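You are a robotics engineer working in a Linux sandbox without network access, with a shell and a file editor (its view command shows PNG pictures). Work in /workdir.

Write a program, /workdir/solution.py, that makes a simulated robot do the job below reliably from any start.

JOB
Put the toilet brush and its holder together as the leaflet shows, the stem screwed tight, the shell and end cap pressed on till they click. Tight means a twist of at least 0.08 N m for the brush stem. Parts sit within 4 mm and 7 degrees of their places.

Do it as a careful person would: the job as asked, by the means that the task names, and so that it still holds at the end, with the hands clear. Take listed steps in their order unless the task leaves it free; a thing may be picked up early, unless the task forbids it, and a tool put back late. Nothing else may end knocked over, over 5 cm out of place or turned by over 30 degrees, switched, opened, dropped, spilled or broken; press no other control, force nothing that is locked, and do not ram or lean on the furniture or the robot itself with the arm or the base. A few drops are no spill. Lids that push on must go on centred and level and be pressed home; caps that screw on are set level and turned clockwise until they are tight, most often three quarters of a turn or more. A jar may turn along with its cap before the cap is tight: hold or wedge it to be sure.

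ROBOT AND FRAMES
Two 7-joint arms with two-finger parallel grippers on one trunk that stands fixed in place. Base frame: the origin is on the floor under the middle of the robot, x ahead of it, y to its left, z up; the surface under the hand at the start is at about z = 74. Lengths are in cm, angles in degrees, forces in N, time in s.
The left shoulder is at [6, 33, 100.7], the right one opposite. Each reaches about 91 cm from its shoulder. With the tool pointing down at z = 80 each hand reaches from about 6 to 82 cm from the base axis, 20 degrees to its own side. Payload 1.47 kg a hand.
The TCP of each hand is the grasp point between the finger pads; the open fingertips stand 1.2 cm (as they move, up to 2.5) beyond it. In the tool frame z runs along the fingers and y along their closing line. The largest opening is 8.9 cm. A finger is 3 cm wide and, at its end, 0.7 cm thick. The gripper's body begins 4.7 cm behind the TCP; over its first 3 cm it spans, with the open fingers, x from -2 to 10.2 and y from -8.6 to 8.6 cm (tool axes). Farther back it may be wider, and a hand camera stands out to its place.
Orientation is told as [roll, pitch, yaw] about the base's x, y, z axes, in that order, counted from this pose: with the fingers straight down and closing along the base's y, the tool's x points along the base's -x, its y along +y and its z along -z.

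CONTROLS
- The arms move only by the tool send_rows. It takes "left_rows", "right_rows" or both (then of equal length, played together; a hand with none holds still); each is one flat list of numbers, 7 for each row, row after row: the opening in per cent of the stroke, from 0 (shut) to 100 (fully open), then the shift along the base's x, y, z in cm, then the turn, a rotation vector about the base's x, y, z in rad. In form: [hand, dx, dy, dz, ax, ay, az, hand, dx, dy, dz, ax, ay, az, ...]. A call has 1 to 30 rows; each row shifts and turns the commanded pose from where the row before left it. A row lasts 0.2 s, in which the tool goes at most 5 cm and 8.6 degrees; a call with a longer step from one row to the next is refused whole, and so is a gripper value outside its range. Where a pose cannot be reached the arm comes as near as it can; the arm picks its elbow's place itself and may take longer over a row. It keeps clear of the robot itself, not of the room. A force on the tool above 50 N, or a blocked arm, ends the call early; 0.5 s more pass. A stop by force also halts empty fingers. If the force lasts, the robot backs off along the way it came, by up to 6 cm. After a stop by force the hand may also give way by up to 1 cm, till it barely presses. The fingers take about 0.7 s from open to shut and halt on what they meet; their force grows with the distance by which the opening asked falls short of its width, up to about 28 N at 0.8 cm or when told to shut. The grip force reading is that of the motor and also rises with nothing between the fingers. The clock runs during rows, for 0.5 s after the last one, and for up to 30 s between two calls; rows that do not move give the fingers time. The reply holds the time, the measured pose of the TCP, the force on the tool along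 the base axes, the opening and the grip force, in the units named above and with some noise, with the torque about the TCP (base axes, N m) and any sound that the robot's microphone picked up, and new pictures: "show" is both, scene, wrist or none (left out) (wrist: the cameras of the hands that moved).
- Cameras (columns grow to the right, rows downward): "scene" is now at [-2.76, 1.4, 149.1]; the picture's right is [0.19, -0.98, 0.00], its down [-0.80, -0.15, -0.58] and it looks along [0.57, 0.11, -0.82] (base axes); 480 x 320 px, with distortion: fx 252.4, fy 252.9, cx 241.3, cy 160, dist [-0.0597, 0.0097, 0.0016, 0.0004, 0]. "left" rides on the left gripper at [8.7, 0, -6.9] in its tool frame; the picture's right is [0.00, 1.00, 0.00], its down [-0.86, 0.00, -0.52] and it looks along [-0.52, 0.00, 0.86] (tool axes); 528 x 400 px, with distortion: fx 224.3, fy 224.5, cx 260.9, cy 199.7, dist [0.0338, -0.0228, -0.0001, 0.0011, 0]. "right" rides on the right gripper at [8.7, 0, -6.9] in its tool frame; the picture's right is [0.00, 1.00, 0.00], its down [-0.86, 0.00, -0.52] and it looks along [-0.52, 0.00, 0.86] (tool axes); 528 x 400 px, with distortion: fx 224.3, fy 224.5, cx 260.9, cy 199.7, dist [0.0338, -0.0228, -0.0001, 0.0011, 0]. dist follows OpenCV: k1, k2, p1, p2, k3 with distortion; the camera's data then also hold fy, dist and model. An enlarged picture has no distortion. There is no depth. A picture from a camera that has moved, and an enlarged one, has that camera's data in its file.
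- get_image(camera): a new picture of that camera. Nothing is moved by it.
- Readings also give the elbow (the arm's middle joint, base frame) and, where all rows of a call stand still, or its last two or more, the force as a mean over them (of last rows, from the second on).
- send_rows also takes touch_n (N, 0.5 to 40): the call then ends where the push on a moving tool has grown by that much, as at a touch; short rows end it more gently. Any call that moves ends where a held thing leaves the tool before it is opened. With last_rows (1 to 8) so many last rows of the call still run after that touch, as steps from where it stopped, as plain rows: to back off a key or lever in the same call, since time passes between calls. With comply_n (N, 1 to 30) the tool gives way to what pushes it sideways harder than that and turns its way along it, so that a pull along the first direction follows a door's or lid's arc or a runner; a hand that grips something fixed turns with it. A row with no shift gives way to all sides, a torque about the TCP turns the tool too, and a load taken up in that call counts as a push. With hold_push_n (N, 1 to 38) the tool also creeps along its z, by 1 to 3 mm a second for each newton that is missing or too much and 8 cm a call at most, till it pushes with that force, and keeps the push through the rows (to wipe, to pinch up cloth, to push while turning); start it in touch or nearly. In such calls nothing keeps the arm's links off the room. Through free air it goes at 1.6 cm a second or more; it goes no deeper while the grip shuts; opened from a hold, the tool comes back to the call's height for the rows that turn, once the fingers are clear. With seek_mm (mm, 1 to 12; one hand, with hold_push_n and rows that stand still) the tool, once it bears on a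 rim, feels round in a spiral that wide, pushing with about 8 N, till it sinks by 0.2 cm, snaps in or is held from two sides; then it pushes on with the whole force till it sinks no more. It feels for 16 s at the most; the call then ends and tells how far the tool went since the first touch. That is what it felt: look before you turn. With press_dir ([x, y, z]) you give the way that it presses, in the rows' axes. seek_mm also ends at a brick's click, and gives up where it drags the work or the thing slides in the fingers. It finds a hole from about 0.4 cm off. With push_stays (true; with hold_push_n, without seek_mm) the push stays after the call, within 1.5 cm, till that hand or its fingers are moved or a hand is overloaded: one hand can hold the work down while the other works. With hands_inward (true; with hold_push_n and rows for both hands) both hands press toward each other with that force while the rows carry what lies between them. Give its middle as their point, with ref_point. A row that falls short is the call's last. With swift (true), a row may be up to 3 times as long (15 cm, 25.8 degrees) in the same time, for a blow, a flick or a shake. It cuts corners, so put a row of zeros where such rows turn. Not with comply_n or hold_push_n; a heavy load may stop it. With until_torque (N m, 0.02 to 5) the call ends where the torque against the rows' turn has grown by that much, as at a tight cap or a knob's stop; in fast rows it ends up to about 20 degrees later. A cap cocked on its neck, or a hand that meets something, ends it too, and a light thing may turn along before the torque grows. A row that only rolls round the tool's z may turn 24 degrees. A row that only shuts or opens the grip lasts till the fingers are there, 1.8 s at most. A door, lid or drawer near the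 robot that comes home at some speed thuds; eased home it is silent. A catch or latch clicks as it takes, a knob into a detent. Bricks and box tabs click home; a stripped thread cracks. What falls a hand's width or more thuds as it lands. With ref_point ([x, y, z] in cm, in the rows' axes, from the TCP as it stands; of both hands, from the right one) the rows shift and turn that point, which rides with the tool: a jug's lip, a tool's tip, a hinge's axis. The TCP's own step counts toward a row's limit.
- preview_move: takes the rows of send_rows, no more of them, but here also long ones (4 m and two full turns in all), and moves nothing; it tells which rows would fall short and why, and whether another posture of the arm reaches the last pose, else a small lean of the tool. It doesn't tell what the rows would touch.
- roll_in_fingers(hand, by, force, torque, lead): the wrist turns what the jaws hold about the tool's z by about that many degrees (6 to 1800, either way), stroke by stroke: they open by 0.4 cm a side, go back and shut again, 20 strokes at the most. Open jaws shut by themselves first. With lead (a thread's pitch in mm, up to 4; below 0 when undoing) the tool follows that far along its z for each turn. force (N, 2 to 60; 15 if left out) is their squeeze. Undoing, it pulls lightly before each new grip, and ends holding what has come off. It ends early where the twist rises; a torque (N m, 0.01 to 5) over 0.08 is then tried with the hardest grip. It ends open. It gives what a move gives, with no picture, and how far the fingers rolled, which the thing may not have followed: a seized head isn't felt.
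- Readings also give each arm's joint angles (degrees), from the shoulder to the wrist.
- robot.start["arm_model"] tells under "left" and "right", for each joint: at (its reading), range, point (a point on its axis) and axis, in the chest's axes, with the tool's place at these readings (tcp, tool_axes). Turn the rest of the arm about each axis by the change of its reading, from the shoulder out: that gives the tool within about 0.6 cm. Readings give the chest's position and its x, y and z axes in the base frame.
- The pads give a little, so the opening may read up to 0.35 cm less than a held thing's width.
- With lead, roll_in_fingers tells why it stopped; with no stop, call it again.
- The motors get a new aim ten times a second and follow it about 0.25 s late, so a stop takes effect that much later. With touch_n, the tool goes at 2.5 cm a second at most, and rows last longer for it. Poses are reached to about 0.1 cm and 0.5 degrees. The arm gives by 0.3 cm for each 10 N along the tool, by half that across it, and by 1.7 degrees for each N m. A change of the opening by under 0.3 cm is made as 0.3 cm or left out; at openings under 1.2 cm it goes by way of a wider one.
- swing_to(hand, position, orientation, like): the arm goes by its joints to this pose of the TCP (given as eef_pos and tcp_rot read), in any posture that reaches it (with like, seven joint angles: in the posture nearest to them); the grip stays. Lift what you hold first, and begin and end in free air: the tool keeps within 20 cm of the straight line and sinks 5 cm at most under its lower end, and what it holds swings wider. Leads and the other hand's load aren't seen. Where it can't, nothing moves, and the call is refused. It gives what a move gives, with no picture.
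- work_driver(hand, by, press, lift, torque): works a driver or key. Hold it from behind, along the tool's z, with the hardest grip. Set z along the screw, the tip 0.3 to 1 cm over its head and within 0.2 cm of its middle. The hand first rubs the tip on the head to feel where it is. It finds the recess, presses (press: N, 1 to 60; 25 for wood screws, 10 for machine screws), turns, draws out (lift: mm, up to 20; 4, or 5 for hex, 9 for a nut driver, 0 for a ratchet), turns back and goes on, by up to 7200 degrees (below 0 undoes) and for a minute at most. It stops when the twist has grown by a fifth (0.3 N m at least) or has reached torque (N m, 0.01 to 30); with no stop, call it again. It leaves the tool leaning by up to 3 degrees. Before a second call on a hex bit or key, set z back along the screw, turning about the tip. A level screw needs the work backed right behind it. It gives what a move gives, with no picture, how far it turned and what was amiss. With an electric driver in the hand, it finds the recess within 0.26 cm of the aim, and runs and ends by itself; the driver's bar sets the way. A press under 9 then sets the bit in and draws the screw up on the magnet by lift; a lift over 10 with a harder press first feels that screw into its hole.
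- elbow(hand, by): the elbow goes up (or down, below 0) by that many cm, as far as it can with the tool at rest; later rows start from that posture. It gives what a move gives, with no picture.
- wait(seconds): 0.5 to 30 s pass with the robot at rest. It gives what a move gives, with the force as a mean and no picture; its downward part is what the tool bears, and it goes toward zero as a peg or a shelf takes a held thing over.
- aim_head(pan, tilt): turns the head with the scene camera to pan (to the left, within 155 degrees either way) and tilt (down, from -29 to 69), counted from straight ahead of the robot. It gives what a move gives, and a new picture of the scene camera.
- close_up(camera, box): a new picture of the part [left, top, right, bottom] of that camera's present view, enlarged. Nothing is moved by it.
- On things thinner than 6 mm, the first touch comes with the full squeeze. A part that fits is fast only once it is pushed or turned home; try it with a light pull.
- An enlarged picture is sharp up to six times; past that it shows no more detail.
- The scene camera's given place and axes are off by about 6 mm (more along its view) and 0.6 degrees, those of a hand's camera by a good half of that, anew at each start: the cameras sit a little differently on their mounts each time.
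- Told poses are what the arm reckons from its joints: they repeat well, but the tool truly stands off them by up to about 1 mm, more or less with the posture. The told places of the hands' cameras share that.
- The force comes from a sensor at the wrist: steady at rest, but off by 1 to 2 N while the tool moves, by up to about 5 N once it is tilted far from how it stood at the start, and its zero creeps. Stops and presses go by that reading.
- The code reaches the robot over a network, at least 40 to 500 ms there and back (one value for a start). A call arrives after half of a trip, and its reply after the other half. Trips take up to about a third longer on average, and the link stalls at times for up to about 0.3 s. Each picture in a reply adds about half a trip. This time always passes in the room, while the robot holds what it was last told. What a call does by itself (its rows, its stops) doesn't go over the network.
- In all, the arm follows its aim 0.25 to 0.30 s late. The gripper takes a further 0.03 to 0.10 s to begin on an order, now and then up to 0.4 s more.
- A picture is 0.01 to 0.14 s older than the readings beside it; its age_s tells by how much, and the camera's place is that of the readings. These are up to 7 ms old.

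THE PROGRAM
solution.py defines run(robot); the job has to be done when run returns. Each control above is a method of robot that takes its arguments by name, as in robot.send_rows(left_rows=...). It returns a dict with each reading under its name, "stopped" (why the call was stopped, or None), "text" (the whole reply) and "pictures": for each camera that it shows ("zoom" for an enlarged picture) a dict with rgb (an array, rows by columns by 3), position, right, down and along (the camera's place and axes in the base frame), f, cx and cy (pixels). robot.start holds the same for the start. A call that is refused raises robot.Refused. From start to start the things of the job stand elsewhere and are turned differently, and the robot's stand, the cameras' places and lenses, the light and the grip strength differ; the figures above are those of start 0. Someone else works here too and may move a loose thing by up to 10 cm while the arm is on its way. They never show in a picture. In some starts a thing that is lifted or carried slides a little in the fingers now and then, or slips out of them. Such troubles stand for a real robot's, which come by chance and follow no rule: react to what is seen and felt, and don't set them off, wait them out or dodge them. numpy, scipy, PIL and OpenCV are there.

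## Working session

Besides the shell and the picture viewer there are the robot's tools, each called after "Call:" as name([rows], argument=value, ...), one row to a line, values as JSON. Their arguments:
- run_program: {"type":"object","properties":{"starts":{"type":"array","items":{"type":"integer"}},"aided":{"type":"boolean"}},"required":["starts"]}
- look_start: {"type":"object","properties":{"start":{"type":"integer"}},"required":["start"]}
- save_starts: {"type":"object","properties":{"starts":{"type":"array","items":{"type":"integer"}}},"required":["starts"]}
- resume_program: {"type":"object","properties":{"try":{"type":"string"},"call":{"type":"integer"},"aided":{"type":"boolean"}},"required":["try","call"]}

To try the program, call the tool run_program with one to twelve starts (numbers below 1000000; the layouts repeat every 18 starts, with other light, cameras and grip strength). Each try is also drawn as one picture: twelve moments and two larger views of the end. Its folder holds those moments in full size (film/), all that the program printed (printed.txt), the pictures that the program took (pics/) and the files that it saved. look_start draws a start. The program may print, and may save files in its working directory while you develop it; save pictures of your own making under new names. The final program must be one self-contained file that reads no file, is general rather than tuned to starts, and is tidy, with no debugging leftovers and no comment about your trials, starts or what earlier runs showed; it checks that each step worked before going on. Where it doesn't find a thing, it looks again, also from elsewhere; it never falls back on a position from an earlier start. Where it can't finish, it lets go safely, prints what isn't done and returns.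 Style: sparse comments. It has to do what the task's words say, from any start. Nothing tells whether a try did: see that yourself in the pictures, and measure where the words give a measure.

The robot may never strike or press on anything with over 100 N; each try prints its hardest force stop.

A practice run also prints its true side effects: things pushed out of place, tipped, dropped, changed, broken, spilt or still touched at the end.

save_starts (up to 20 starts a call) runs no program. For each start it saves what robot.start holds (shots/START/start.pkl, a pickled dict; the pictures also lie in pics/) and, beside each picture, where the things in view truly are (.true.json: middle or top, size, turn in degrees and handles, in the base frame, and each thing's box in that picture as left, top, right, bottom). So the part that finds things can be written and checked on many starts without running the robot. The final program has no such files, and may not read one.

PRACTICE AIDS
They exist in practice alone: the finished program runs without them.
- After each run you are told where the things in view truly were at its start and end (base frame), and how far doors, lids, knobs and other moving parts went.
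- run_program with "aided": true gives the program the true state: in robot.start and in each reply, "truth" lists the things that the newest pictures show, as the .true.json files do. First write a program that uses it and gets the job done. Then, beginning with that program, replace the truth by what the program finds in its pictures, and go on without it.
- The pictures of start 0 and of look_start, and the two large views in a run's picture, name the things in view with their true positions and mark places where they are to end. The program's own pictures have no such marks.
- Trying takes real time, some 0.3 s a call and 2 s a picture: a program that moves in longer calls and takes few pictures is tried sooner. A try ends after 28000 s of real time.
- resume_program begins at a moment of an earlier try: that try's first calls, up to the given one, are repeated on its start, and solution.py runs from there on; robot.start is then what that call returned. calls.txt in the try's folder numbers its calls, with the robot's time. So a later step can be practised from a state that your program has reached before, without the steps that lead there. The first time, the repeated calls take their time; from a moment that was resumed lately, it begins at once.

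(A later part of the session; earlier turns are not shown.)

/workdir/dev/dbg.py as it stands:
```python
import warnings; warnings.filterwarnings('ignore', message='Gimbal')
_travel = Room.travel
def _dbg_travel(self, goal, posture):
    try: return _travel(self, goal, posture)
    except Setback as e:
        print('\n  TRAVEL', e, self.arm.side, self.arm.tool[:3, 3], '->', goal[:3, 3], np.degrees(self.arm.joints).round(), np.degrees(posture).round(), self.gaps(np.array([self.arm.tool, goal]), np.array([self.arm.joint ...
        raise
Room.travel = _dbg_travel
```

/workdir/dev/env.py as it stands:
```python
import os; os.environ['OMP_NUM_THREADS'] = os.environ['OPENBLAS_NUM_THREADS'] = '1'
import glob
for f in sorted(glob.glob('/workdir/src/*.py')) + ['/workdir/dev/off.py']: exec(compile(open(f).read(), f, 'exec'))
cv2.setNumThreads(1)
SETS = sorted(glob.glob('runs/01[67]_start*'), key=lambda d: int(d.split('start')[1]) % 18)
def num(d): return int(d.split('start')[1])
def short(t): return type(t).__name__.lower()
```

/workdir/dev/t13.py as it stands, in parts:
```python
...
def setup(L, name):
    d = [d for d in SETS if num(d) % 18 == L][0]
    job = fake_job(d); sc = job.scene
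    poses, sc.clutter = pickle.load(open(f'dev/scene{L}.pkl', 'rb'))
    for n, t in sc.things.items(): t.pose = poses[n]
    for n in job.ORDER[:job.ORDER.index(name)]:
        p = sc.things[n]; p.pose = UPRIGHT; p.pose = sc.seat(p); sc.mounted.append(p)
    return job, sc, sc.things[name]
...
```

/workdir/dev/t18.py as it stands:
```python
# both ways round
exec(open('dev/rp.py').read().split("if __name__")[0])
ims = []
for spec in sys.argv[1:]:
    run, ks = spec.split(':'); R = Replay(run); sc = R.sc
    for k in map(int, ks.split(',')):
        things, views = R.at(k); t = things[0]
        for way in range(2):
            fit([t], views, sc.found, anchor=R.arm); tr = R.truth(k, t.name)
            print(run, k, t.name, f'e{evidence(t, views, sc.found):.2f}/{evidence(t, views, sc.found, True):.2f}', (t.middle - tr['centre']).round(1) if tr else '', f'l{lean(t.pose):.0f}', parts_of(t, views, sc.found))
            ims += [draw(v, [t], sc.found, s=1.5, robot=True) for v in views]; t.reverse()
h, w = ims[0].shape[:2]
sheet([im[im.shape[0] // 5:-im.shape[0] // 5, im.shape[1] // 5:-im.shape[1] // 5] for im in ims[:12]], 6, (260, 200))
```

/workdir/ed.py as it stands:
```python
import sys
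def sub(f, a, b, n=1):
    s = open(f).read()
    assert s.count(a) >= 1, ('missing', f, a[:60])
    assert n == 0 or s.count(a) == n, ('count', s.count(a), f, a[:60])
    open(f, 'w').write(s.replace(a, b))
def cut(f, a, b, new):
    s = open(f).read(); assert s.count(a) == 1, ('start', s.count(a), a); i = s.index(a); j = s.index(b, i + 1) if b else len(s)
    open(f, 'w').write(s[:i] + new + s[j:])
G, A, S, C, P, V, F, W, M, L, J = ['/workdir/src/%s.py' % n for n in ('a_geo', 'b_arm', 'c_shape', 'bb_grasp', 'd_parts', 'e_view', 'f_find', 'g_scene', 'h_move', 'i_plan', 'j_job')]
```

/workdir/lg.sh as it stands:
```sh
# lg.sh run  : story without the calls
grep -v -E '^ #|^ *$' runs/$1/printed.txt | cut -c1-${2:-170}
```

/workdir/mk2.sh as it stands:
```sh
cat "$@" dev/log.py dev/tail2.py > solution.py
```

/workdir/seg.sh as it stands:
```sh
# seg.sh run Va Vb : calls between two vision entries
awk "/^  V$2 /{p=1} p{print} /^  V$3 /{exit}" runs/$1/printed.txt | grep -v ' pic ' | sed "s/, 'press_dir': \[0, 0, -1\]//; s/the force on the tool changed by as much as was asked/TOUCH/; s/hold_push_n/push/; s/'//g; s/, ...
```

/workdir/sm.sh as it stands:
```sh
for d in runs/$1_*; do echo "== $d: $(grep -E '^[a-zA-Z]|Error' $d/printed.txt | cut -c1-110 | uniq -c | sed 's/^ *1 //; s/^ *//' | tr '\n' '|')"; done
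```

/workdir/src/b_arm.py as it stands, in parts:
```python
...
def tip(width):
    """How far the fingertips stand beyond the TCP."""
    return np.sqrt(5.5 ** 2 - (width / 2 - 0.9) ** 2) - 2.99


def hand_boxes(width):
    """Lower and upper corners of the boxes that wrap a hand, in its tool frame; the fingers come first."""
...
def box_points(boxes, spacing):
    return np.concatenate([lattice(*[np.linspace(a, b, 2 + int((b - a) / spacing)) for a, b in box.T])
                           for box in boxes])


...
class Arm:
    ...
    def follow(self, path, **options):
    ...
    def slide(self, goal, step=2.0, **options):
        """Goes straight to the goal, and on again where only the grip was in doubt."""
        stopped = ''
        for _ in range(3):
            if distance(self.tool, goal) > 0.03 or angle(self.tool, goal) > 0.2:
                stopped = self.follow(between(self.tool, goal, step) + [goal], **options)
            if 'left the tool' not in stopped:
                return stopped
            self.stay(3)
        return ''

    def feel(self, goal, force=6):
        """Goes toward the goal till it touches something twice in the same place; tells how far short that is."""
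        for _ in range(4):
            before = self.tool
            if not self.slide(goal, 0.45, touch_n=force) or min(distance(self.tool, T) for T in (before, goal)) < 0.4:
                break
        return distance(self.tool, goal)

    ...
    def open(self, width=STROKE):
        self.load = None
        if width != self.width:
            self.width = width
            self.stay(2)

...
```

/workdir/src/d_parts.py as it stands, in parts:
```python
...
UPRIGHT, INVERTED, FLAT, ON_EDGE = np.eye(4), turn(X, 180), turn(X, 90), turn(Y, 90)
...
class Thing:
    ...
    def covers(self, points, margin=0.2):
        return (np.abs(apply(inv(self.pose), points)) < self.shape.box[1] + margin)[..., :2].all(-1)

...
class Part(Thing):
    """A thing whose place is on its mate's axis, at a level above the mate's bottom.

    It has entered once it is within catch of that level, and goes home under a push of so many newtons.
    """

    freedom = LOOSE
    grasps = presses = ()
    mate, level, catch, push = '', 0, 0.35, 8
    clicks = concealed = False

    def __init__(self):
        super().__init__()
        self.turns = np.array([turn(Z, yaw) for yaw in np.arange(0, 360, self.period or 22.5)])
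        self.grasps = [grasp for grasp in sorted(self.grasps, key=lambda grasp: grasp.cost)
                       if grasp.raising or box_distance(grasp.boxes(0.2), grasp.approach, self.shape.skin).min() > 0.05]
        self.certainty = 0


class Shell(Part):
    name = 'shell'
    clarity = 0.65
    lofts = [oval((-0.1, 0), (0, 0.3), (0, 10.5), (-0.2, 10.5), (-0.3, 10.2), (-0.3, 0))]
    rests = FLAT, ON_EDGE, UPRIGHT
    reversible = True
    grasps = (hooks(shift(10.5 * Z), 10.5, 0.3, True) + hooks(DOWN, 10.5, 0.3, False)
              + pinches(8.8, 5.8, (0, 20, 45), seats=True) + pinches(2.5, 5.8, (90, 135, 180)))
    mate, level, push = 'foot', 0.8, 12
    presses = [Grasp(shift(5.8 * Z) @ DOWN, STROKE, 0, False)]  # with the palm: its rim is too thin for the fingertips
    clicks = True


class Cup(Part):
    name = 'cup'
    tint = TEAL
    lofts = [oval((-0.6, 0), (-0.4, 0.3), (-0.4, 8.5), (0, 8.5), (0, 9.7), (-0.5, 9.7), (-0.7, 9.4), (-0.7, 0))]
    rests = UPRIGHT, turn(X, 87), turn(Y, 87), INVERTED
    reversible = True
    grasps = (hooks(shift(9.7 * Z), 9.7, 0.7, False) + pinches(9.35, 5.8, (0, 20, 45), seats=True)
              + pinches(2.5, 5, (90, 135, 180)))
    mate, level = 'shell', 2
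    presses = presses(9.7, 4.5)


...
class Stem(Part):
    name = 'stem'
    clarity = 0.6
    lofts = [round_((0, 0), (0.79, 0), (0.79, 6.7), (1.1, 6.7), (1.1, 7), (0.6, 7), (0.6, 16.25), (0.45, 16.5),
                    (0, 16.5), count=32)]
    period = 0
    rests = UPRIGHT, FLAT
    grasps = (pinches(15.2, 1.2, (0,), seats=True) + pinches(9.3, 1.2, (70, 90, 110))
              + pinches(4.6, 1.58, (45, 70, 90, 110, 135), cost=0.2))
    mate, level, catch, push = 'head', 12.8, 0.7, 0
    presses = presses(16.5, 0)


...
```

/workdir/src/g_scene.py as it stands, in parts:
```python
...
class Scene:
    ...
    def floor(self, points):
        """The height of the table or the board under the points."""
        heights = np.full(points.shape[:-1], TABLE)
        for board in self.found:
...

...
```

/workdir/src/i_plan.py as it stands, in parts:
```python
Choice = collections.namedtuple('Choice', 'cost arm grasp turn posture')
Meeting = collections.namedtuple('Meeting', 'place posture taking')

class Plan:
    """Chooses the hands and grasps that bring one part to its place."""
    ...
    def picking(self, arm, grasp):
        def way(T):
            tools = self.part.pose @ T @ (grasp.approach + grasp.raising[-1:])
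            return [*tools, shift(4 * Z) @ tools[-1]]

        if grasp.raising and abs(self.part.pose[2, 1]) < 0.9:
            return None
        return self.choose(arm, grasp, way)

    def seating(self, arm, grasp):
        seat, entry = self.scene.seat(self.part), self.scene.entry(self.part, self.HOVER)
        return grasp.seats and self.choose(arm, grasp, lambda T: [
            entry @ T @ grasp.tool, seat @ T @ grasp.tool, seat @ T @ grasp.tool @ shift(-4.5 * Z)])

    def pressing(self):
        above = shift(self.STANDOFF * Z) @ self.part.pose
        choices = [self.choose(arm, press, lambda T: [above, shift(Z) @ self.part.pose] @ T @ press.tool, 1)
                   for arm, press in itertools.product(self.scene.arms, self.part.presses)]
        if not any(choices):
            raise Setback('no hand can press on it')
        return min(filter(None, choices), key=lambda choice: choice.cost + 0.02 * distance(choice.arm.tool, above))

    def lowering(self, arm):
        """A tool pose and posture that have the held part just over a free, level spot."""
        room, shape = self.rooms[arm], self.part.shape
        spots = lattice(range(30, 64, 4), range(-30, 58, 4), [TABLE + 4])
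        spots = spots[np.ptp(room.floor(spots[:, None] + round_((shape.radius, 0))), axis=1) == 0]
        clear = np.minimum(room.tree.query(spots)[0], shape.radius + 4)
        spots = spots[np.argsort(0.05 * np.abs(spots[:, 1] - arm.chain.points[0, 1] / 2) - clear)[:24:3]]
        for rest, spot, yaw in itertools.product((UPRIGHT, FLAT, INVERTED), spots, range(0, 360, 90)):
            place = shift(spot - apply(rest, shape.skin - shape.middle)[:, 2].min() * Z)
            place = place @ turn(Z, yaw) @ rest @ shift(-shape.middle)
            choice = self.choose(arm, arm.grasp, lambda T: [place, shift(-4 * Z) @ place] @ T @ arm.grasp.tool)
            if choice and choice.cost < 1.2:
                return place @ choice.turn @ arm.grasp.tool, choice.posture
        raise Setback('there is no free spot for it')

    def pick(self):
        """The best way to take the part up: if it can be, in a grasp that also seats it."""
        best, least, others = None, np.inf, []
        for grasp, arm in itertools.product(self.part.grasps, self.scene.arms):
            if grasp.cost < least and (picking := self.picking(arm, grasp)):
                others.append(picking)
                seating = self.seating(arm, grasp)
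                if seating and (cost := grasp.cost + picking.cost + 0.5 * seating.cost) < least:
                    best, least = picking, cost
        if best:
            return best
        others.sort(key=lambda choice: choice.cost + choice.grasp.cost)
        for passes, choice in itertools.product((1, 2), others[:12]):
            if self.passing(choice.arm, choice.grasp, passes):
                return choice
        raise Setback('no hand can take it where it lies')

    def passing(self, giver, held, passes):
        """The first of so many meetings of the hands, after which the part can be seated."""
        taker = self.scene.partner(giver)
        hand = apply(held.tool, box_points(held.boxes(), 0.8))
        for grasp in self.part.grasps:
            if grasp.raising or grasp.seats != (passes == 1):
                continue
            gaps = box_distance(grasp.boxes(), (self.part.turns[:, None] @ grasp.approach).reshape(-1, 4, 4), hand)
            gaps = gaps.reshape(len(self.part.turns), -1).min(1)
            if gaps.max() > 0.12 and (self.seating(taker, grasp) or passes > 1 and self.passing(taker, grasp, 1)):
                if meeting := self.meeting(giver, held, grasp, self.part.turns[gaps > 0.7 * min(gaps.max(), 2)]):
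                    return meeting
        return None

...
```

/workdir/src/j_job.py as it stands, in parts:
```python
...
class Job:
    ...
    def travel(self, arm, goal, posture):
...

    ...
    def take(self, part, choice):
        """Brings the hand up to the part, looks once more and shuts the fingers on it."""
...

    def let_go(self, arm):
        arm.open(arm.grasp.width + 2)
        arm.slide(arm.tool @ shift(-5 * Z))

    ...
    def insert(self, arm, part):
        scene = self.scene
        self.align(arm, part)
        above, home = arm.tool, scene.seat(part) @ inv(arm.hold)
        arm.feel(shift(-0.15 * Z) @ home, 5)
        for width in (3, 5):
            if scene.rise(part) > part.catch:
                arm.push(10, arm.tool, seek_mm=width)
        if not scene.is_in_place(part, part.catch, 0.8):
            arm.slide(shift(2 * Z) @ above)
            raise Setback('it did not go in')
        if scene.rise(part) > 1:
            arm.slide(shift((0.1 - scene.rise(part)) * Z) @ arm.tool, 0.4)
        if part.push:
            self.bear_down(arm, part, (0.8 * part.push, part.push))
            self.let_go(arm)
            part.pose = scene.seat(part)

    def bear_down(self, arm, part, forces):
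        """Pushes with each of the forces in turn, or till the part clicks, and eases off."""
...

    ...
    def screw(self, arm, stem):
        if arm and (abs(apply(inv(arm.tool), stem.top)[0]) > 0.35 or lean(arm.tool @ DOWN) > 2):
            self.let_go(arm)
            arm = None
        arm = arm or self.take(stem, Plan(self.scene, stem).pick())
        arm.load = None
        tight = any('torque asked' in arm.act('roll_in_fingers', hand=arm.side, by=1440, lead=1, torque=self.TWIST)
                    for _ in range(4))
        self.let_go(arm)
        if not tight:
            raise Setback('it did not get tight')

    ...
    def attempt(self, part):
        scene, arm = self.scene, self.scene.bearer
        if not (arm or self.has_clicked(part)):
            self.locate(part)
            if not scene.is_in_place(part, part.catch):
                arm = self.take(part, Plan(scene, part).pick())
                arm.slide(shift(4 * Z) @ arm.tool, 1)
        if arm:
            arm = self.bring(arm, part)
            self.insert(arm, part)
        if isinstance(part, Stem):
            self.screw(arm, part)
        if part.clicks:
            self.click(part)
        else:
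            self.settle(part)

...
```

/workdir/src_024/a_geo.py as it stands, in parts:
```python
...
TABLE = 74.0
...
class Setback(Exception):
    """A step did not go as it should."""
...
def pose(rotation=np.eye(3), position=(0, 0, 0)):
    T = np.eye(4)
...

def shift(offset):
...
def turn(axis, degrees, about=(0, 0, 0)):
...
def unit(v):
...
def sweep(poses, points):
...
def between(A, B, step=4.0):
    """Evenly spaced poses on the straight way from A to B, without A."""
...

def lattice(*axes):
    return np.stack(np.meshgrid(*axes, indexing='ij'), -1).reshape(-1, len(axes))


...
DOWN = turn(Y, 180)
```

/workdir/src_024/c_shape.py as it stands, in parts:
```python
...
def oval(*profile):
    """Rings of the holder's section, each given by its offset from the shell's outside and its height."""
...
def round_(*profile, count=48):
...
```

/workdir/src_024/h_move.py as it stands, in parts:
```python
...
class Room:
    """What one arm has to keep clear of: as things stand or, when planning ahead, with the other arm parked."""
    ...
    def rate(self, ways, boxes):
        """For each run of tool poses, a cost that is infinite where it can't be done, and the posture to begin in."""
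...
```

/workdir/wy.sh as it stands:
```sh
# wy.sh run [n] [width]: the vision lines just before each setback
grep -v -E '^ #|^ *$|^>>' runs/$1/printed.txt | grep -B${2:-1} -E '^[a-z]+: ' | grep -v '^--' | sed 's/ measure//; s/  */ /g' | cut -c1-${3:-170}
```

Call:
run_program(starts=[14,16], aided=true)

```text
start 14: the program ran to its end; ended at 550 s after 446 calls; force stops 1, the hardest at 50 N; side effects: none; picture: runs/026_start14/film.png
truly, at the start (base frame, cm): holder foot middle [52.6, 6.6, 74.9], turned 97.0 degrees; drip cup middle [48.3, 44.8, 79.6], turned 48.0 degrees; brush head middle [40.1, -32.5, 81.0], turned -51.0 degrees; splash guard middle [59.9, 40.1, 76.0], turned 84.0 degrees; handle grip middle [48.9, -24.3, 79.0], turned -80.0 degrees; holder shell middle [48.4, 21.7, 76.9], turned 123.0 degrees; brush stem middle [56.0, -23.4, 83.0], turned -100.0 degrees; end cap middle [66.9, -17.5, 75.0], turned 70.0 degrees; cistern block box middle [61.0, -38.5, 78.1], turned -86.0 degrees; brush parts board middle [47.1, -16.3, 75.6], turned -100.0 degrees; cistern block box middle [70.0, -38.0, 78.1], turned -96.0 degrees; yellow display tray left front ear middle [56.1, -53.9, 74.1], turned to 0.0 degrees (shut 90.0, open 0.0); yellow display tray left inner wall middle [65.5, -48.1, 74.1], turned to 0.0 degrees (shut 90.0, open 0.0); yellow display tray left wall top middle [65.5, -51.0, 74.1], turned to 0.0 degrees (shut 90.0, open 0.0)
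truly, at the end (base frame, cm): holder foot middle [52.8, 7.0, 74.9], turned 93.0 degrees; drip cup middle [52.8, 6.9, 81.7], turned -89.0 degrees; brush head middle [52.8, 6.8, 84.2], turned -88.0 degrees; splash guard middle [52.8, 6.9, 87.0], turned 91.0 degrees; handle grip middle [52.8, 6.8, 101.3], turned -59.0 degrees; holder shell middle [52.8, 7.0, 80.1], turned 93.0 degrees; brush stem middle [52.8, 6.8, 98.3], turned -56.0 degrees; end cap middle [52.8, 6.8, 106.6], turned 25.0 degrees; cistern block box middle [61.0, -38.5, 78.1], turned -86.0 degrees; bleach ticket middle [53.6, 72.2, 77.1], turned -90.0 degrees; brush parts board middle [47.1, -16.3, 75.6], turned -100.0 degrees; holder parts board middle [45.6, 41.9, 74.5], turned -93.0 degrees
truly, parts that move: yellow display tray left front ear turns from 90 (shut) to 0 (open) degrees: 0 at the start, 0 to 0 on the way, 0 at the end; yellow display tray left inner wall turns from 90 (shut) to 0 (open) degrees: 0 at the start, 0 to 0 on the way, 0 at the end; yellow display tray left wall top turns from 90 (shut) to 0 (open) degrees: 0 at the start, 0 to 0 on the way, 0 at the end; yellow display tray left outer wall turns from 90 (shut) to 0 (open) degrees: 0 at the start, 0 to 0 on the way, 0 at the end; yellow display tray front wall turns from 90 (shut) to 0 (open) degrees: 0 at the start, 0 to 0 on the way, 0 at the end; yellow display tray left back ear turns from 90 (shut) to 0 (open) degrees: 0 at the start, 0 to 0 on the way, 0 at the end

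start 16: the program ran to its end; ended at 239 s after 298 calls; force stops 0; side effects: none; picture: runs/026_start16/film.png
truly, at the start (base frame, cm): holder foot middle [47.6, 12.7, 74.9], turned -162.0 degrees; drip cup middle [43.4, 43.0, 79.6], turned 138.0 degrees; brush head middle [26.4, 2.5, 80.9], turned 157.0 degrees; splash guard middle [36.7, 27.1, 75.2], turned -41.0 degrees; handle grip middle [35.9, 12.7, 78.2], turned 22.0 degrees; holder shell middle [62.5, 48.0, 77.3], turned 49.0 degrees; brush stem middle [50.5, -21.4, 83.0], turned -92.0 degrees; end cap middle [42.0, -2.9, 75.0], turned -77.0 degrees; brush parts board middle [40.6, -15.6, 75.6], turned -92.0 degrees; cistern block box middle [56.0, -33.5, 78.1], turned -86.0 degrees; cistern block box middle [65.0, -33.0, 78.1], turned -96.0 degrees; brush leaflet middle [70.4, 11.5, 87.3], turned -89.0 degrees; holder parts board middle [43.5, 46.3, 74.5], turned -91.0 degrees; yellow display tray left inner wall middle [60.5, -43.1, 74.1], turned to 0.0 degrees (shut 90.0, open 0.0); yellow display tray left front ear middle [51.1, -48.9, 74.1], turned to 0.0 degrees (shut 90.0, open 0.0); yellow display tray left wall top middle [60.5, -46.0, 74.1], turned to 0.0 degrees (shut 90.0, open 0.0)
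truly, at the end (base frame, cm): holder foot middle [47.6, 12.7, 74.9], turned -162.0 degrees; drip cup middle [52.9, 24.0, 76.7], turned -170.0 degrees; brush head middle [26.4, 2.5, 80.9], turned 157.0 degrees; splash guard middle [36.7, 27.1, 75.2], turned -41.0 degrees; handle grip middle [35.9, 12.7, 78.2], turned 22.0 degrees; holder shell middle [47.6, 12.7, 80.1], turned -162.0 degrees; brush stem middle [50.5, -21.3, 83.0], turned -96.0 degrees; end cap middle [42.0, -2.9, 75.0], turned -77.0 degrees; cistern block box middle [56.0, -33.5, 78.1], turned -86.0 degrees; yellow display tray left front ear middle [51.1, -48.9, 74.1], turned to 0.0 degrees (shut 90.0, open 0.0); holder parts board middle [43.5, 46.3, 74.5], turned -91.0 degrees; brush parts board middle [40.6, -15.6, 75.6], turned -92.0 degrees; bleach ticket middle [48.6, 77.2, 77.1], turned -90.0 degrees; cistern block box middle [65.0, -33.0, 78.1], turned -96.0 degrees; small toilet cleaner bottle middle [61.5, 70.1, 82.9], turned 78.0 degrees; toilet cleaner ticket middle [53.4, 77.2, 77.1], turned -90.0 degrees
truly, parts that move: yellow display tray left inner wall turns from 90 (shut) to 0 (open) degrees: 0 at the start, 0 to 0 on the way, 0 at the end; yellow display tray left front ear turns from 90 (shut) to 0 (open) degrees: 0 at the start, 0 to 0 on the way, 0 at the end; yellow display tray left wall top turns from 90 (shut) to 0 (open) degrees: 0 at the start, 0 to 0 on the way, 0 at the end; yellow display tray left outer wall turns from 90 (shut) to 0 (open) degrees: 0 at the start, 0 to 0 on the way, 0 at the end
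```

```bash
cd /workdir; bash sm.sh 026; bash wy.sh 026_start14 | tail -12; grep -B3 -A3 "passed its limit" runs/026_start14/printed.txt | sed "s/, 'press_dir': \[0, 0, -1\]//" | cut -c1-330; bash lg.sh 026_start16 130 | sed 's/ measure//; s/  */ /g' | awk '/attempt cup/{p=1} p' | grep -v -E "lrs (foot|guard)" | head -16
```

```text
== runs/026_start14: cup: it is not as it was|The brush and its holder are put together.|cpu 55 calls 446|
== runs/026_start16: cup: the fingers did not get hold of it|cup: it slipped out of the fingers|10 cup: no hand can take it where it lies|Stopped: the cup could not be put in its place.|Not done. These are not in their places: cup, head, guard, stem, grip, cap.|cpu 48 calls 298|
 V20 lrs cup [48.44 44.68 79.63] l0 e0.03/0.06 err[-2.9 6.8 0. ]
cup: it is not as it was
  V34 measure lrs head [52.66  6.52 96.13] l1 e1.04/1.21 err[-0.  -0.1  0.1] ; cup [52.51  6.59 81.77] l0 e1.02/1.15 err[ 0.  -0.   0.1]
 #209 t216 send3 R  [52.4, 6.7, 99.57] [0.4, 0.4, -170.5] F [-0.3, 0.1, -0.4] op 1.41 
 #210 t221 send24 R {'touch_n': 5} [52.44, 6.71, 89.56] [0.3, 0.4, -171.1] F [0.1, -0.1, 1.2] op 1.41 
 #211 t223 send6 R {'hold_push_n': 6.4} [52.47, 6.77, 89.49] [0.2, 0.4, -171.0] F [-0.1, 0.5, -1.0] op 1.41 stops so far: 1, the hardest at 50 N | stopped in row 6 (right hand): the force on the tool passed its limit at 50 N (the readings are from after the stop); the commanded pose is now the measured one
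 #212 t225 send6 R {'hold_push_n': 2} [52.49, 6.7, 89.34] [-0.1, 0.5, -171.0] F [-0.3, 2.5, 0.8] op 1.41 stops so far: 1, the hardest at 50 N
 #213 t226 send2 R  [52.49, 6.7, 89.24] [0.4, 0.6, -171.0] F [-0.3, 0.0, 0.1] op 3.36 stops so far: 1, the hardest at 50 N
 #214 t227 send4 R  [52.36, 6.66, 94.3] [0.4, 0.6, -171.0] F [0.1, 0.2, -0.2] op 3.36 stops so far: 1, the hardest at 50 N
>> attempt cup
 V20 lrs cup [43.51 42.92 79.6 ] l0 e1.11/1.14 err[ 0.1 -0.1 0. ]
 flip cup [-0. 0. 1.] 0.547
>> take cup 
 V21 lrs cup [43.27 42.97 79.59] l0 e0.99/1.11 err[-0.1 -0. -0. ]
 flip cup [-0. -0. 1.] 1.086
cup: the fingers did not get hold of it
>> attempt cup
 V24 lrs cup [43.27 42.97 79.59] l0 e0.03/0.05 err[-8.8 -1.1 -0. ]
 V25 search lrslrslrs cup [52.21 43.97 79.64] l0 e1.03/1.04 err[ 0.1 -0.1 0. ]
 V26 lrs cup [52.25 44.02 79.58] l0 e1.14/1.17 err[ 0.2 -0.1 -0. ]
 flip cup [-0.01 0. 1. ] 0.55
>> take cup 
 V27 lrs cup [51.98 44.07 79.57] l0 e1.02/1.08 err[-0.1 -0. -0. ]
 flip cup [-0.01 -0. 1. ] 1.015
<< take left c0.3 seatsTrue [-0. 0. 10.78] [ 0. 0. -1.]
```

```bash
cd /workdir && bash seg.sh 026_start16 27 28 170 | tail -n +7 | head -6; bash lg.sh 026_start16 130 | sed 's/ measure//; s/  */ /g' | awk '/V28/{p=1} p' | grep -v -E "lrs (foot|guard)" | head -5; cat dev/t13.py | head -30; python3 dev/rp.py 026_start16 31 | cut -c1-100
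```

```text
 #187 t208 send5 L  [51.86,44.03,89.48] [-0.4,-0.1,138.5] F [0.1,-0.1,-0.7] op 5.8 
 #188 t210 swin L  [53.55,34.53,93.99] [-0.5,0.0,156.4] F [0.2,-0.1,0.2] op 0.0 stopped (left hand): the held thing left the tool; the commanded pose is now the measured 
 #189 t211 send3 L  [53.58,34.49,97.94] [-0.5,-0.1,156.2] F [-0.4,-0.2,-0.3] op 0.0 
cup: it slipped out of the fingers
>> attempt cup
 #190 t213 swin L  [46.02,50.81,104.93] [7.1,-9.1,-133.8] F [-0.5,0.1,-0.5] op 0.0 
 V30 search lrslrslrs cup [52.87 23.96 76.88] l87 e0.89/0.91 err[-0. -0. 0.2]
 V31 lrs cup [52.92 23.89 76.83] l87 e0.97/1.01 err[ 0. -0.1 0.1]
 flip cup [ 0.18 -0.98 0.05] 0.483
cup: no hand can take it where it lies
>> attempt cup
exec(open('dev/env.py').read()); exec(open('dev/fake.py').read()); exec(open('dev/dbg.py').read())
def setup(L, name):
    d = [d for d in SETS if num(d) % 18 == L][0]
    job = fake_job(d); sc = job.scene
    poses, sc.clutter = pickle.load(open(f'dev/scene{L}.pkl', 'rb'))
    for n, t in sc.things.items(): t.pose = poses[n]
    for n in job.ORDER[:job.ORDER.index(name)]:
        p = sc.things[n]; p.pose = UPRIGHT; p.pose = sc.seat(p); sc.mounted.append(p)
    return job, sc, sc.things[name]
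def why(sc, room, way, boxes):
    way = np.array(way); bulk = boxes + (boxes[:, 0, 2] < -3)[:, None, None] * [[-0.4], [0.4]]
    q, c = room.chain.reach(way)
    hit = {t.name: round(float(box_distance(bulk, way, t.skin).min()), 1) for t in sc.found if box_distance(bulk, way, t.skin).min() < .3}
    return f'floor {room.floor_gap(sweep(way, box_points(boxes, 2.5))).min():.1f} stretch {room.chain.stretch(way).max():.1f} box {box_distance(bulk, way, room.points)} {hit} ik {c.max():.1f} link {room.link_gap(q).min():.1f}'
if __name__ == '__main__':
  for L in map(int, sys.argv[2:]):
    job, sc, part = setup(L, sys.argv[1]); plan = Plan(sc, part); print('layout', L, part.middle, part.pose[:3, 2])
    if part.name == 'shell':
        for g in part.grasps:
            if g.raising:
                for T in part.turns:
                    tools = part.pose @ T @ (g.approach + g.raising[-1:])
                    if tools[0, 2, 2] < 0: print('  ', g.seats, tools[2, :3, 3], why(sc, plan.rooms[job.arms[0]], [*tools, shift(4 * Z) @ tools[-1]], g.boxes()))
    else:
        for g, arm in itertools.product(part.grasps, job.arms):
            c = plan.picking(arm, g)
            if c: print('  ', arm.side, g.seats, g.cost, g.tool[:3, 3], g.tool[:3, 2], round(c.cost, 2), bool(plan.seating(arm, g)), arm.side == 'right' and bool(plan.passing(arm, g, 1)))
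31 cup l sh1.00 ed1.06 co0.48 | r sh0.34 ed1.06 co0.36 | s sh1.00 ed0.96 co0.56
```

View /workdir/pics/m1.png

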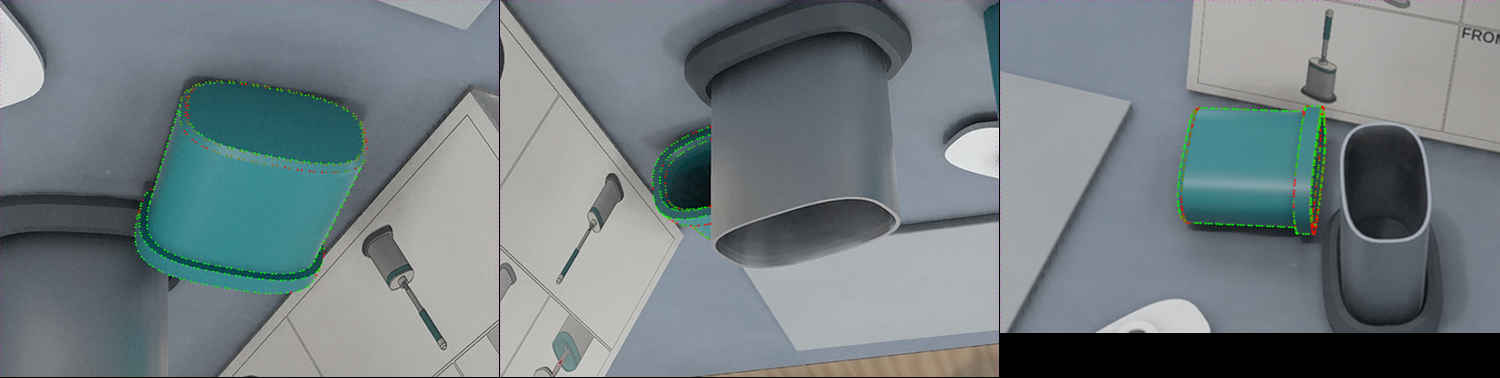

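```bash
cd /workdir && cat > /tmp/e8.py <<'EOF'
from ed import *
sub(P, "    lofts = [oval((-0.6, 0), (-0.4, 0.3), (-0.4, 8.5), (0, 8.5), (0, 9.7), (-0.5, 9.7), (-0.7, 9.4), (-0.7, 0))]",
 "    lofts = [oval((-0.6, 0), (-0.4, 0.5), (-0.4, 8.5), (0, 8.5), (0, 9.7), (-0.5, 9.7), (-0.7, 9.4), (-0.7, 0.4))\n             + round_((0, 0.4), (0, 0))]")
sub(P, "mate, level, catch, push = '', 0, 0.35, 8", "mate, level, catch, push = '', 0, 0.35, 0")
sub(P, "mate, level, push = 'foot', 0.8, 12", "mate, level = 'foot', 0.8")
sub(P, "mate, level, catch, push = 'head', 12.8, 0.7, 0", "mate, level, catch = 'head', 12.8, 0.7")
sub(J, """            self.bear_down(arm, part, (0.8 * part.push, part.push))
            self.let_go(arm)
""", """            self.bear_down(arm, part, (0.8 * part.push, part.push))
        if not isinstance(part, Stem):
            self.let_go(arm)
""")
sub(G, "def lattice(", '''def eased(A, B, step):
    """The same way, with its end taken in shorter steps."""
    path = [A, *between(A, B, step)[:-2]]
    return path[1:] + between(path[-1], B, step / 2.5)


def lattice(''')
sub(A, "self.follow(between(self.tool, goal, step) + [goal], **options)", "self.follow(eased(self.tool, goal, step) + [goal], **options)")
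sub(L, "Meeting = ", "Nudge = collections.namedtuple('Nudge', 'arm width start way posture')\nMeeting = ")
sub(L, '''        raise Setback('no hand can take it where it lies')
''', '''        return None

    def nudges(self):
        """Straight pushes with the sides of the fingertips, those toward free and near ground first."""
        part, room, options = self.part, self.rooms[self.scene.arms[0]], []
        skin, middle, width = part.skin, part.middle, min(0.45 * part.shape.radius, 4)
        for yaw, length in itertools.product(range(0, 360, 45), (3, 6, 10, 15)):
            course = turn(Z, yaw + np.degrees(np.arctan2(*part.pose[1::-1, 2])))
            track = skin[:200] + np.linspace(0, length, 8)[:, None, None] * course[:3, 0]
            gaps, floors = room.tree.query(track)[0].min(1), room.floor(track).max(1)
            remoteness = norm((track[-1].mean(0) - (44, 13, TABLE)) * (0.25, 0.1, 0))
            if gaps.min() > min(gaps[0] - 0.3, 1) and floors.max() <= floors[0]:
                options.append((remoteness - min(gaps[-1], 7), length, course))
        for (_, length, course), arm in itertools.product(sorted(options, key=lambda option: option[0]), self.rooms):
            way = course[:3, 0]
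            spot = middle + (((skin - middle) @ way).min() - 2) * way
            spot[2] = max(spot[2] - 1, room.floor(spot[None])[0] + 0.3) + tip(width)
            starts = shift(spot) @ course @ [DOWN, turn(Z, 180) @ DOWN]
            moves = [shift(self.STANDOFF * Z), UPRIGHT, shift(length / 2 * way), shift(length * way)]
            costs, postures = self.rooms[arm].rate(moves @ starts[:, None], hand_boxes(width))
            if costs.min() < np.inf:
                yield Nudge(arm, width, starts[costs.argmin()], length * way, postures[costs.argmin()])

    def nudging(self):
        """The first push after which a hand could take the part, or else the first."""
        part, origin, nudges = self.part, self.part.pose, list(self.nudges())
        if not nudges:
            raise Setback('no hand can get at it')
        for nudge in nudges:
            part.pose = shift(nudge.way) @ origin
            frees = any(self.picking(arm, grasp) for arm in self.rooms for grasp in part.grasps)
            part.pose = origin
            if frees:
                return nudge
        return nudges[0]
''')
sub(J, "    def let_go(self", '''    def nudge(self, part):
        arm, width, start, way, posture = Plan(self.scene, part).nudging()
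        arm.open(width)
        self.travel(arm, shift(Plan.STANDOFF * Z) @ start, posture)
        if arm.feel(start) < 0.5:
            arm.feel(shift(way) @ start)
            part.pose = arm.tool @ inv(start) @ part.pose
        arm.slide(shift(Plan.STANDOFF * Z - unit(way)) @ arm.tool)

    def let_go(self''')
sub(J, """                arm = self.take(part, Plan(scene, part).pick())
                arm.slide(shift(4 * Z) @ arm.tool, 1)
""", """                arm = self.pick_up(part)
""")
sub(J, "    def let_go(self", '''    def pick_up(self, part):
        if not (choice := Plan(self.scene, part).pick()):
            self.nudge(part)
            raise Setback('it had to be pushed to a freer spot')
        arm = self.take(part, choice)
        arm.slide(shift(4 * Z) @ arm.tool, 1.4)
        return arm

    def let_go(self''')
sub(J, """        arm = arm or self.take(stem, Plan(self.scene, stem).pick())
""", """        if not arm:
            choice = Plan(self.scene, stem).pick()
            if not (choice and choice.grasp.seats):
                raise Setback('no hand can turn it')
            arm = self.take(stem, choice)
""")
EOF
PYTHONPATH=. python3 /tmp/e8.py; cat > dev/t21.py <<'EOF'
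# random drops: can the part be taken, at once or after ideal nudges?
exec(open('dev/t13.py').read().split("if __name__")[0])
import time
rng = np.random.default_rng(1)
for name in sys.argv[2:]:
    res = []; t0 = time.time()
    for L in (0, 3, 6, 9, 14):
        job, sc, part = setup(L, name); src = part.middle; foot = sc.things['foot'].middle
        room = Room(sc, job.arms[0], part, True); n = 0
        while n < int(sys.argv[1]):
            rests = [r for r in part.rests if not (r is UPRIGHT and name in ('head', 'stem', 'grip'))]
            i = rng.integers(len(rests)); R = turn(Z, rng.uniform(0, 360)) @ rests[i] @ shift(-part.shape.middle)
            p = src + rng.uniform(0, 1) * (foot - src) + rng.normal(0, 6, 3); part.pose = shift(p) @ R
            fl = sc.floor(part.skin); part.pose = shift((fl.max() - part.skin[:, 2].min()) * Z) @ part.pose
            if np.ptp(fl) or room.tree.query(part.skin)[0].min() < 0.4 or norm((part.middle - foot)[:2]) < 5 or sc.things['leaflet'].covers(part.middle[None])[0]: continue
            n += 1; start = part.middle; out = 'X'
            try:
                for k in range(5):
                    if Plan(sc, part).pick(): out = str(k); break
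                    part.pose = shift(Plan(sc, part).nudging().way) @ part.pose
            except Setback: out = 'N'
            res.append(out)
            if out in 'XN': print('  ', name, L, out, 'rest', i, start.round(0), part.middle.round(0), part.pose[:3, 2].round(1))
    print(name, ''.join(res), round(time.time() - t0), 's', flush=True)
EOF
(timeout 550 python3 dev/t21.py 8 shell cup head > /tmp/a.txt 2>&1 & timeout 550 python3 dev/t21.py 8 guard stem grip cap > /tmp/b.txt 2>&1; wait); cat /tmp/a.txt /tmp/b.txt | cut -c1-160
```

```text
shell 0000000000000000000000000000000000000000 34 s
   cup 6 N rest 3 [71. 47. 79.] [82. 52. 79.] [ 0.  0. -1.]
cup 0000000000000000003N01000000000000100000 89 s
   guard 14 N rest 1 [56. 16. 75.] [56. 16. 75.] [ 0.  0. -1.]
guard 00000000000000000000000000000000N0000000 33 s
   stem 9 N rest 0 [ 67. -24.  75.] [ 67. -24.  75.] [-0.8  0.5  0. ]
stem 000000000000000000000000000001N010000000 110 s
   grip 3 N rest 0 [43. 16. 75.] [43. 16. 75.] [-0.8 -0.6  0. ]
   grip 6 N rest 0 [65. 33. 75.] [65. 33. 75.] [ 0.9 -0.5  0. ]
   grip 14 N rest 0 [58. -1. 75.] [58. -1. 75.] [0.9 0.4 0. ]
grip 00000000N000000000N00000000000000N000000 92 s
   cap 0 N rest 2 [55.  8. 75.] [55.  8. 75.] [-0.4  0.9  0. ]
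   cap 0 N rest 2 [66.  6. 75.] [66.  6. 75.] [ 0.2 -1.   0. ]
   cap 0 N rest 2 [52. 22. 75.] [52. 22. 75.] [0.9 0.5 0. ]
   cap 6 N rest 1 [65. 16. 75.] [65. 16. 75.] [ 0.  0. -1.]
   cap 9 N rest 1 [42. 26. 75.] [42. 26. 75.] [-0.  0. -1.]
   cap 14 N rest 2 [65.  3. 75.] [65.  3. 75.] [ 0.3 -1.   0. ]
cap 000NNN00000100000000000N000000N00000N010 114 s
```

```bash
cd /workdir && python3 - <<'EOF'
from ed import *
sub('dev/t21.py', "part.pose[:3, 2].round(1))", "part.pose[:3, 2].round(1), 'foot', foot[:2].round(0), 'picks', sum(bool(pl.picking(a, g)) for pl in [Plan(sc, part)] for a in job.arms for g in part.grasps), 'near', [(t.name, round(float(cKDTree(t.skin).query(part.skin)[0].min()), 1)) for t in sc.found if t is not part and cKDTree(t.skin).query(part.skin)[0].min() < 4])")
cut(L, "    def nudges(self", "    def nudging(self", '''    def courses(self):
        """The directions and lengths over which the part could slide to freer or nearer ground, the best first."""
        room, skin, options = self.rooms[self.scene.arms[0]], self.part.skin[:200], []
        for yaw, length in itertools.product(range(0, 360, 30), (3, 6, 10, 15)):
            course = turn(Z, yaw + np.degrees(np.arctan2(*self.part.pose[1::-1, 2])))
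            track = skin + np.linspace(0, length, 8)[:, None, None] * course[:3, 0]
            gaps, floors = room.tree.query(track)[0].min(1), room.floor(track).max(1)
            merit = np.minimum(gaps, 7) - norm((track.mean(1) - (44, 13, 0)) * (0.25, 0.1, 0), axis=1)
            if gaps.min() > min(gaps[0] - 0.3, 1) and floors.max() <= floors[0] and merit[-1] > merit[0] - 0.5:
                options.append((merit[0] - merit[-1], length, course))
        return [option[1:] for option in sorted(options, key=lambda option: option[0])]

    def nudges(self):
        """Ways to push the part along those courses with the fingertips."""
        skin, middle, width = self.part.skin, self.part.middle, 4 * (self.part.shape.box[1, 1] > 2)
        wrists = np.array([turn(axis, tilt) @ turn(Z, roll) @ DOWN @ shift(-tip(width) * Z)
                           for axis, tilt in ((X, 0), (X, 35), (X, -35), (Y, 35), (Y, -35))
                           for roll in range(0, 360, 180 if width else 90)])
        fingers = sweep(wrists, box_points(hand_boxes(width)[:2], 5))
        for (length, course), (arm, room) in itertools.product(self.courses(), self.rooms.items()):
            way = course[:3, 0]
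            rear = middle + (((skin - middle) @ way).min() - 0.6) * way
            rear[2] = max(rear[2] - 1, room.floor(rear[None])[0] + 0.3)
            front = np.where(fingers[..., 2] < np.ptp(skin[:, 2]) - 0.5, fingers[..., 0], 0).max(1)
            starts = course @ wrists
            starts[:, :3, 3] += rear - np.outer(front, way) - np.outer(fingers[..., 2].min(1), Z)
            moves = [shift(self.STANDOFF * Z), UPRIGHT, shift(length / 2 * way), shift(length * way)]
            costs, postures = room.rate(moves @ starts[:, None], hand_boxes(width))
            best = (costs + 3 * starts[:, 2, 2]).argmin()
            if costs[best] < np.inf:
                yield Nudge(arm, width, starts[best], length * way, postures[best])

''')
sub(L, "box_points(hand_boxes(width)[:2], 5)", "box_points(hand_boxes(width)[:4], 1)")
cut(L, "    def nudging(self", "    def passing(self", '''    def nudging(self):
        """The first push after which a hand could take the part, or else the first."""
        part, origin, nudges = self.part, self.part.pose, list(itertools.islice(self.nudges(), 16))
        if not nudges:
            raise Setback('no hand can get at it')
        for nudge in nudges:
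            part.pose = shift(nudge.way) @ origin
            frees = any(self.picking(arm, grasp) for arm in self.rooms for grasp in part.grasps)
            part.pose = origin
            if frees:
                return nudge
        return nudges[0]

''')
EOF
(timeout 560 python3 dev/t21.py 8 shell cup head > /tmp/a.txt 2>&1 & timeout 560 python3 dev/t21.py 8 guard stem grip cap > /tmp/b.txt 2>&1; wait); cat /tmp/a.txt /tmp/b.txt | cut -c1-200
```

```text
shell 0000000000000000000000000000000000000000 34 s
   cup 6 X rest 3 [71. 47. 79.] [72. 54. 79.] [ 0.  0. -1.] foot [60. 25.] picks 10 near [('board', 1.7)]
cup 0000000000000000002X01000000000000100000 85 s
guard 0000000000000000000000000000000010000000 36 s
stem 0000000000000000000000000000011010000000 111 s
   grip 6 N rest 0 [65. 33. 75.] [65. 33. 75.] [ 0.9 -0.5  0. ] foot [60. 25.] picks 0 near [('foot', 1.8), ('leaflet', 2.0), ('shell', 3.3)]
grip 000000001000000000N000000000000001000000 118 s
cap 0001110000010000000000010000001000001010 163 s
```

```bash
cd /workdir && python3 dev/t9.py 6 | cut -c1-150 | grep -E "FAIL|Error"; python3 dev/t18.py 026_start16:21,31 | cut -c1-70; bash mk2.sh src/*.py
```

```text
026_start16 21 cup e1.04/1.15 [-0.1 -0.  -0. ] l0 l sh1.00 ed1.12 co0.
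026_start16 21 cup e0.52/0.61 [-0.1 -0.  -0.2] l179 l sh0.93 ed0.56 co
026_start16 31 cup e1.06/1.09 [ 0.  -0.1  0.1] l87 l sh1.00 ed1.22 co0
026_start16 31 cup e0.53/0.55 [0.1 0.  0. ] l92 l sh1.00 ed0.57 co0.44
```

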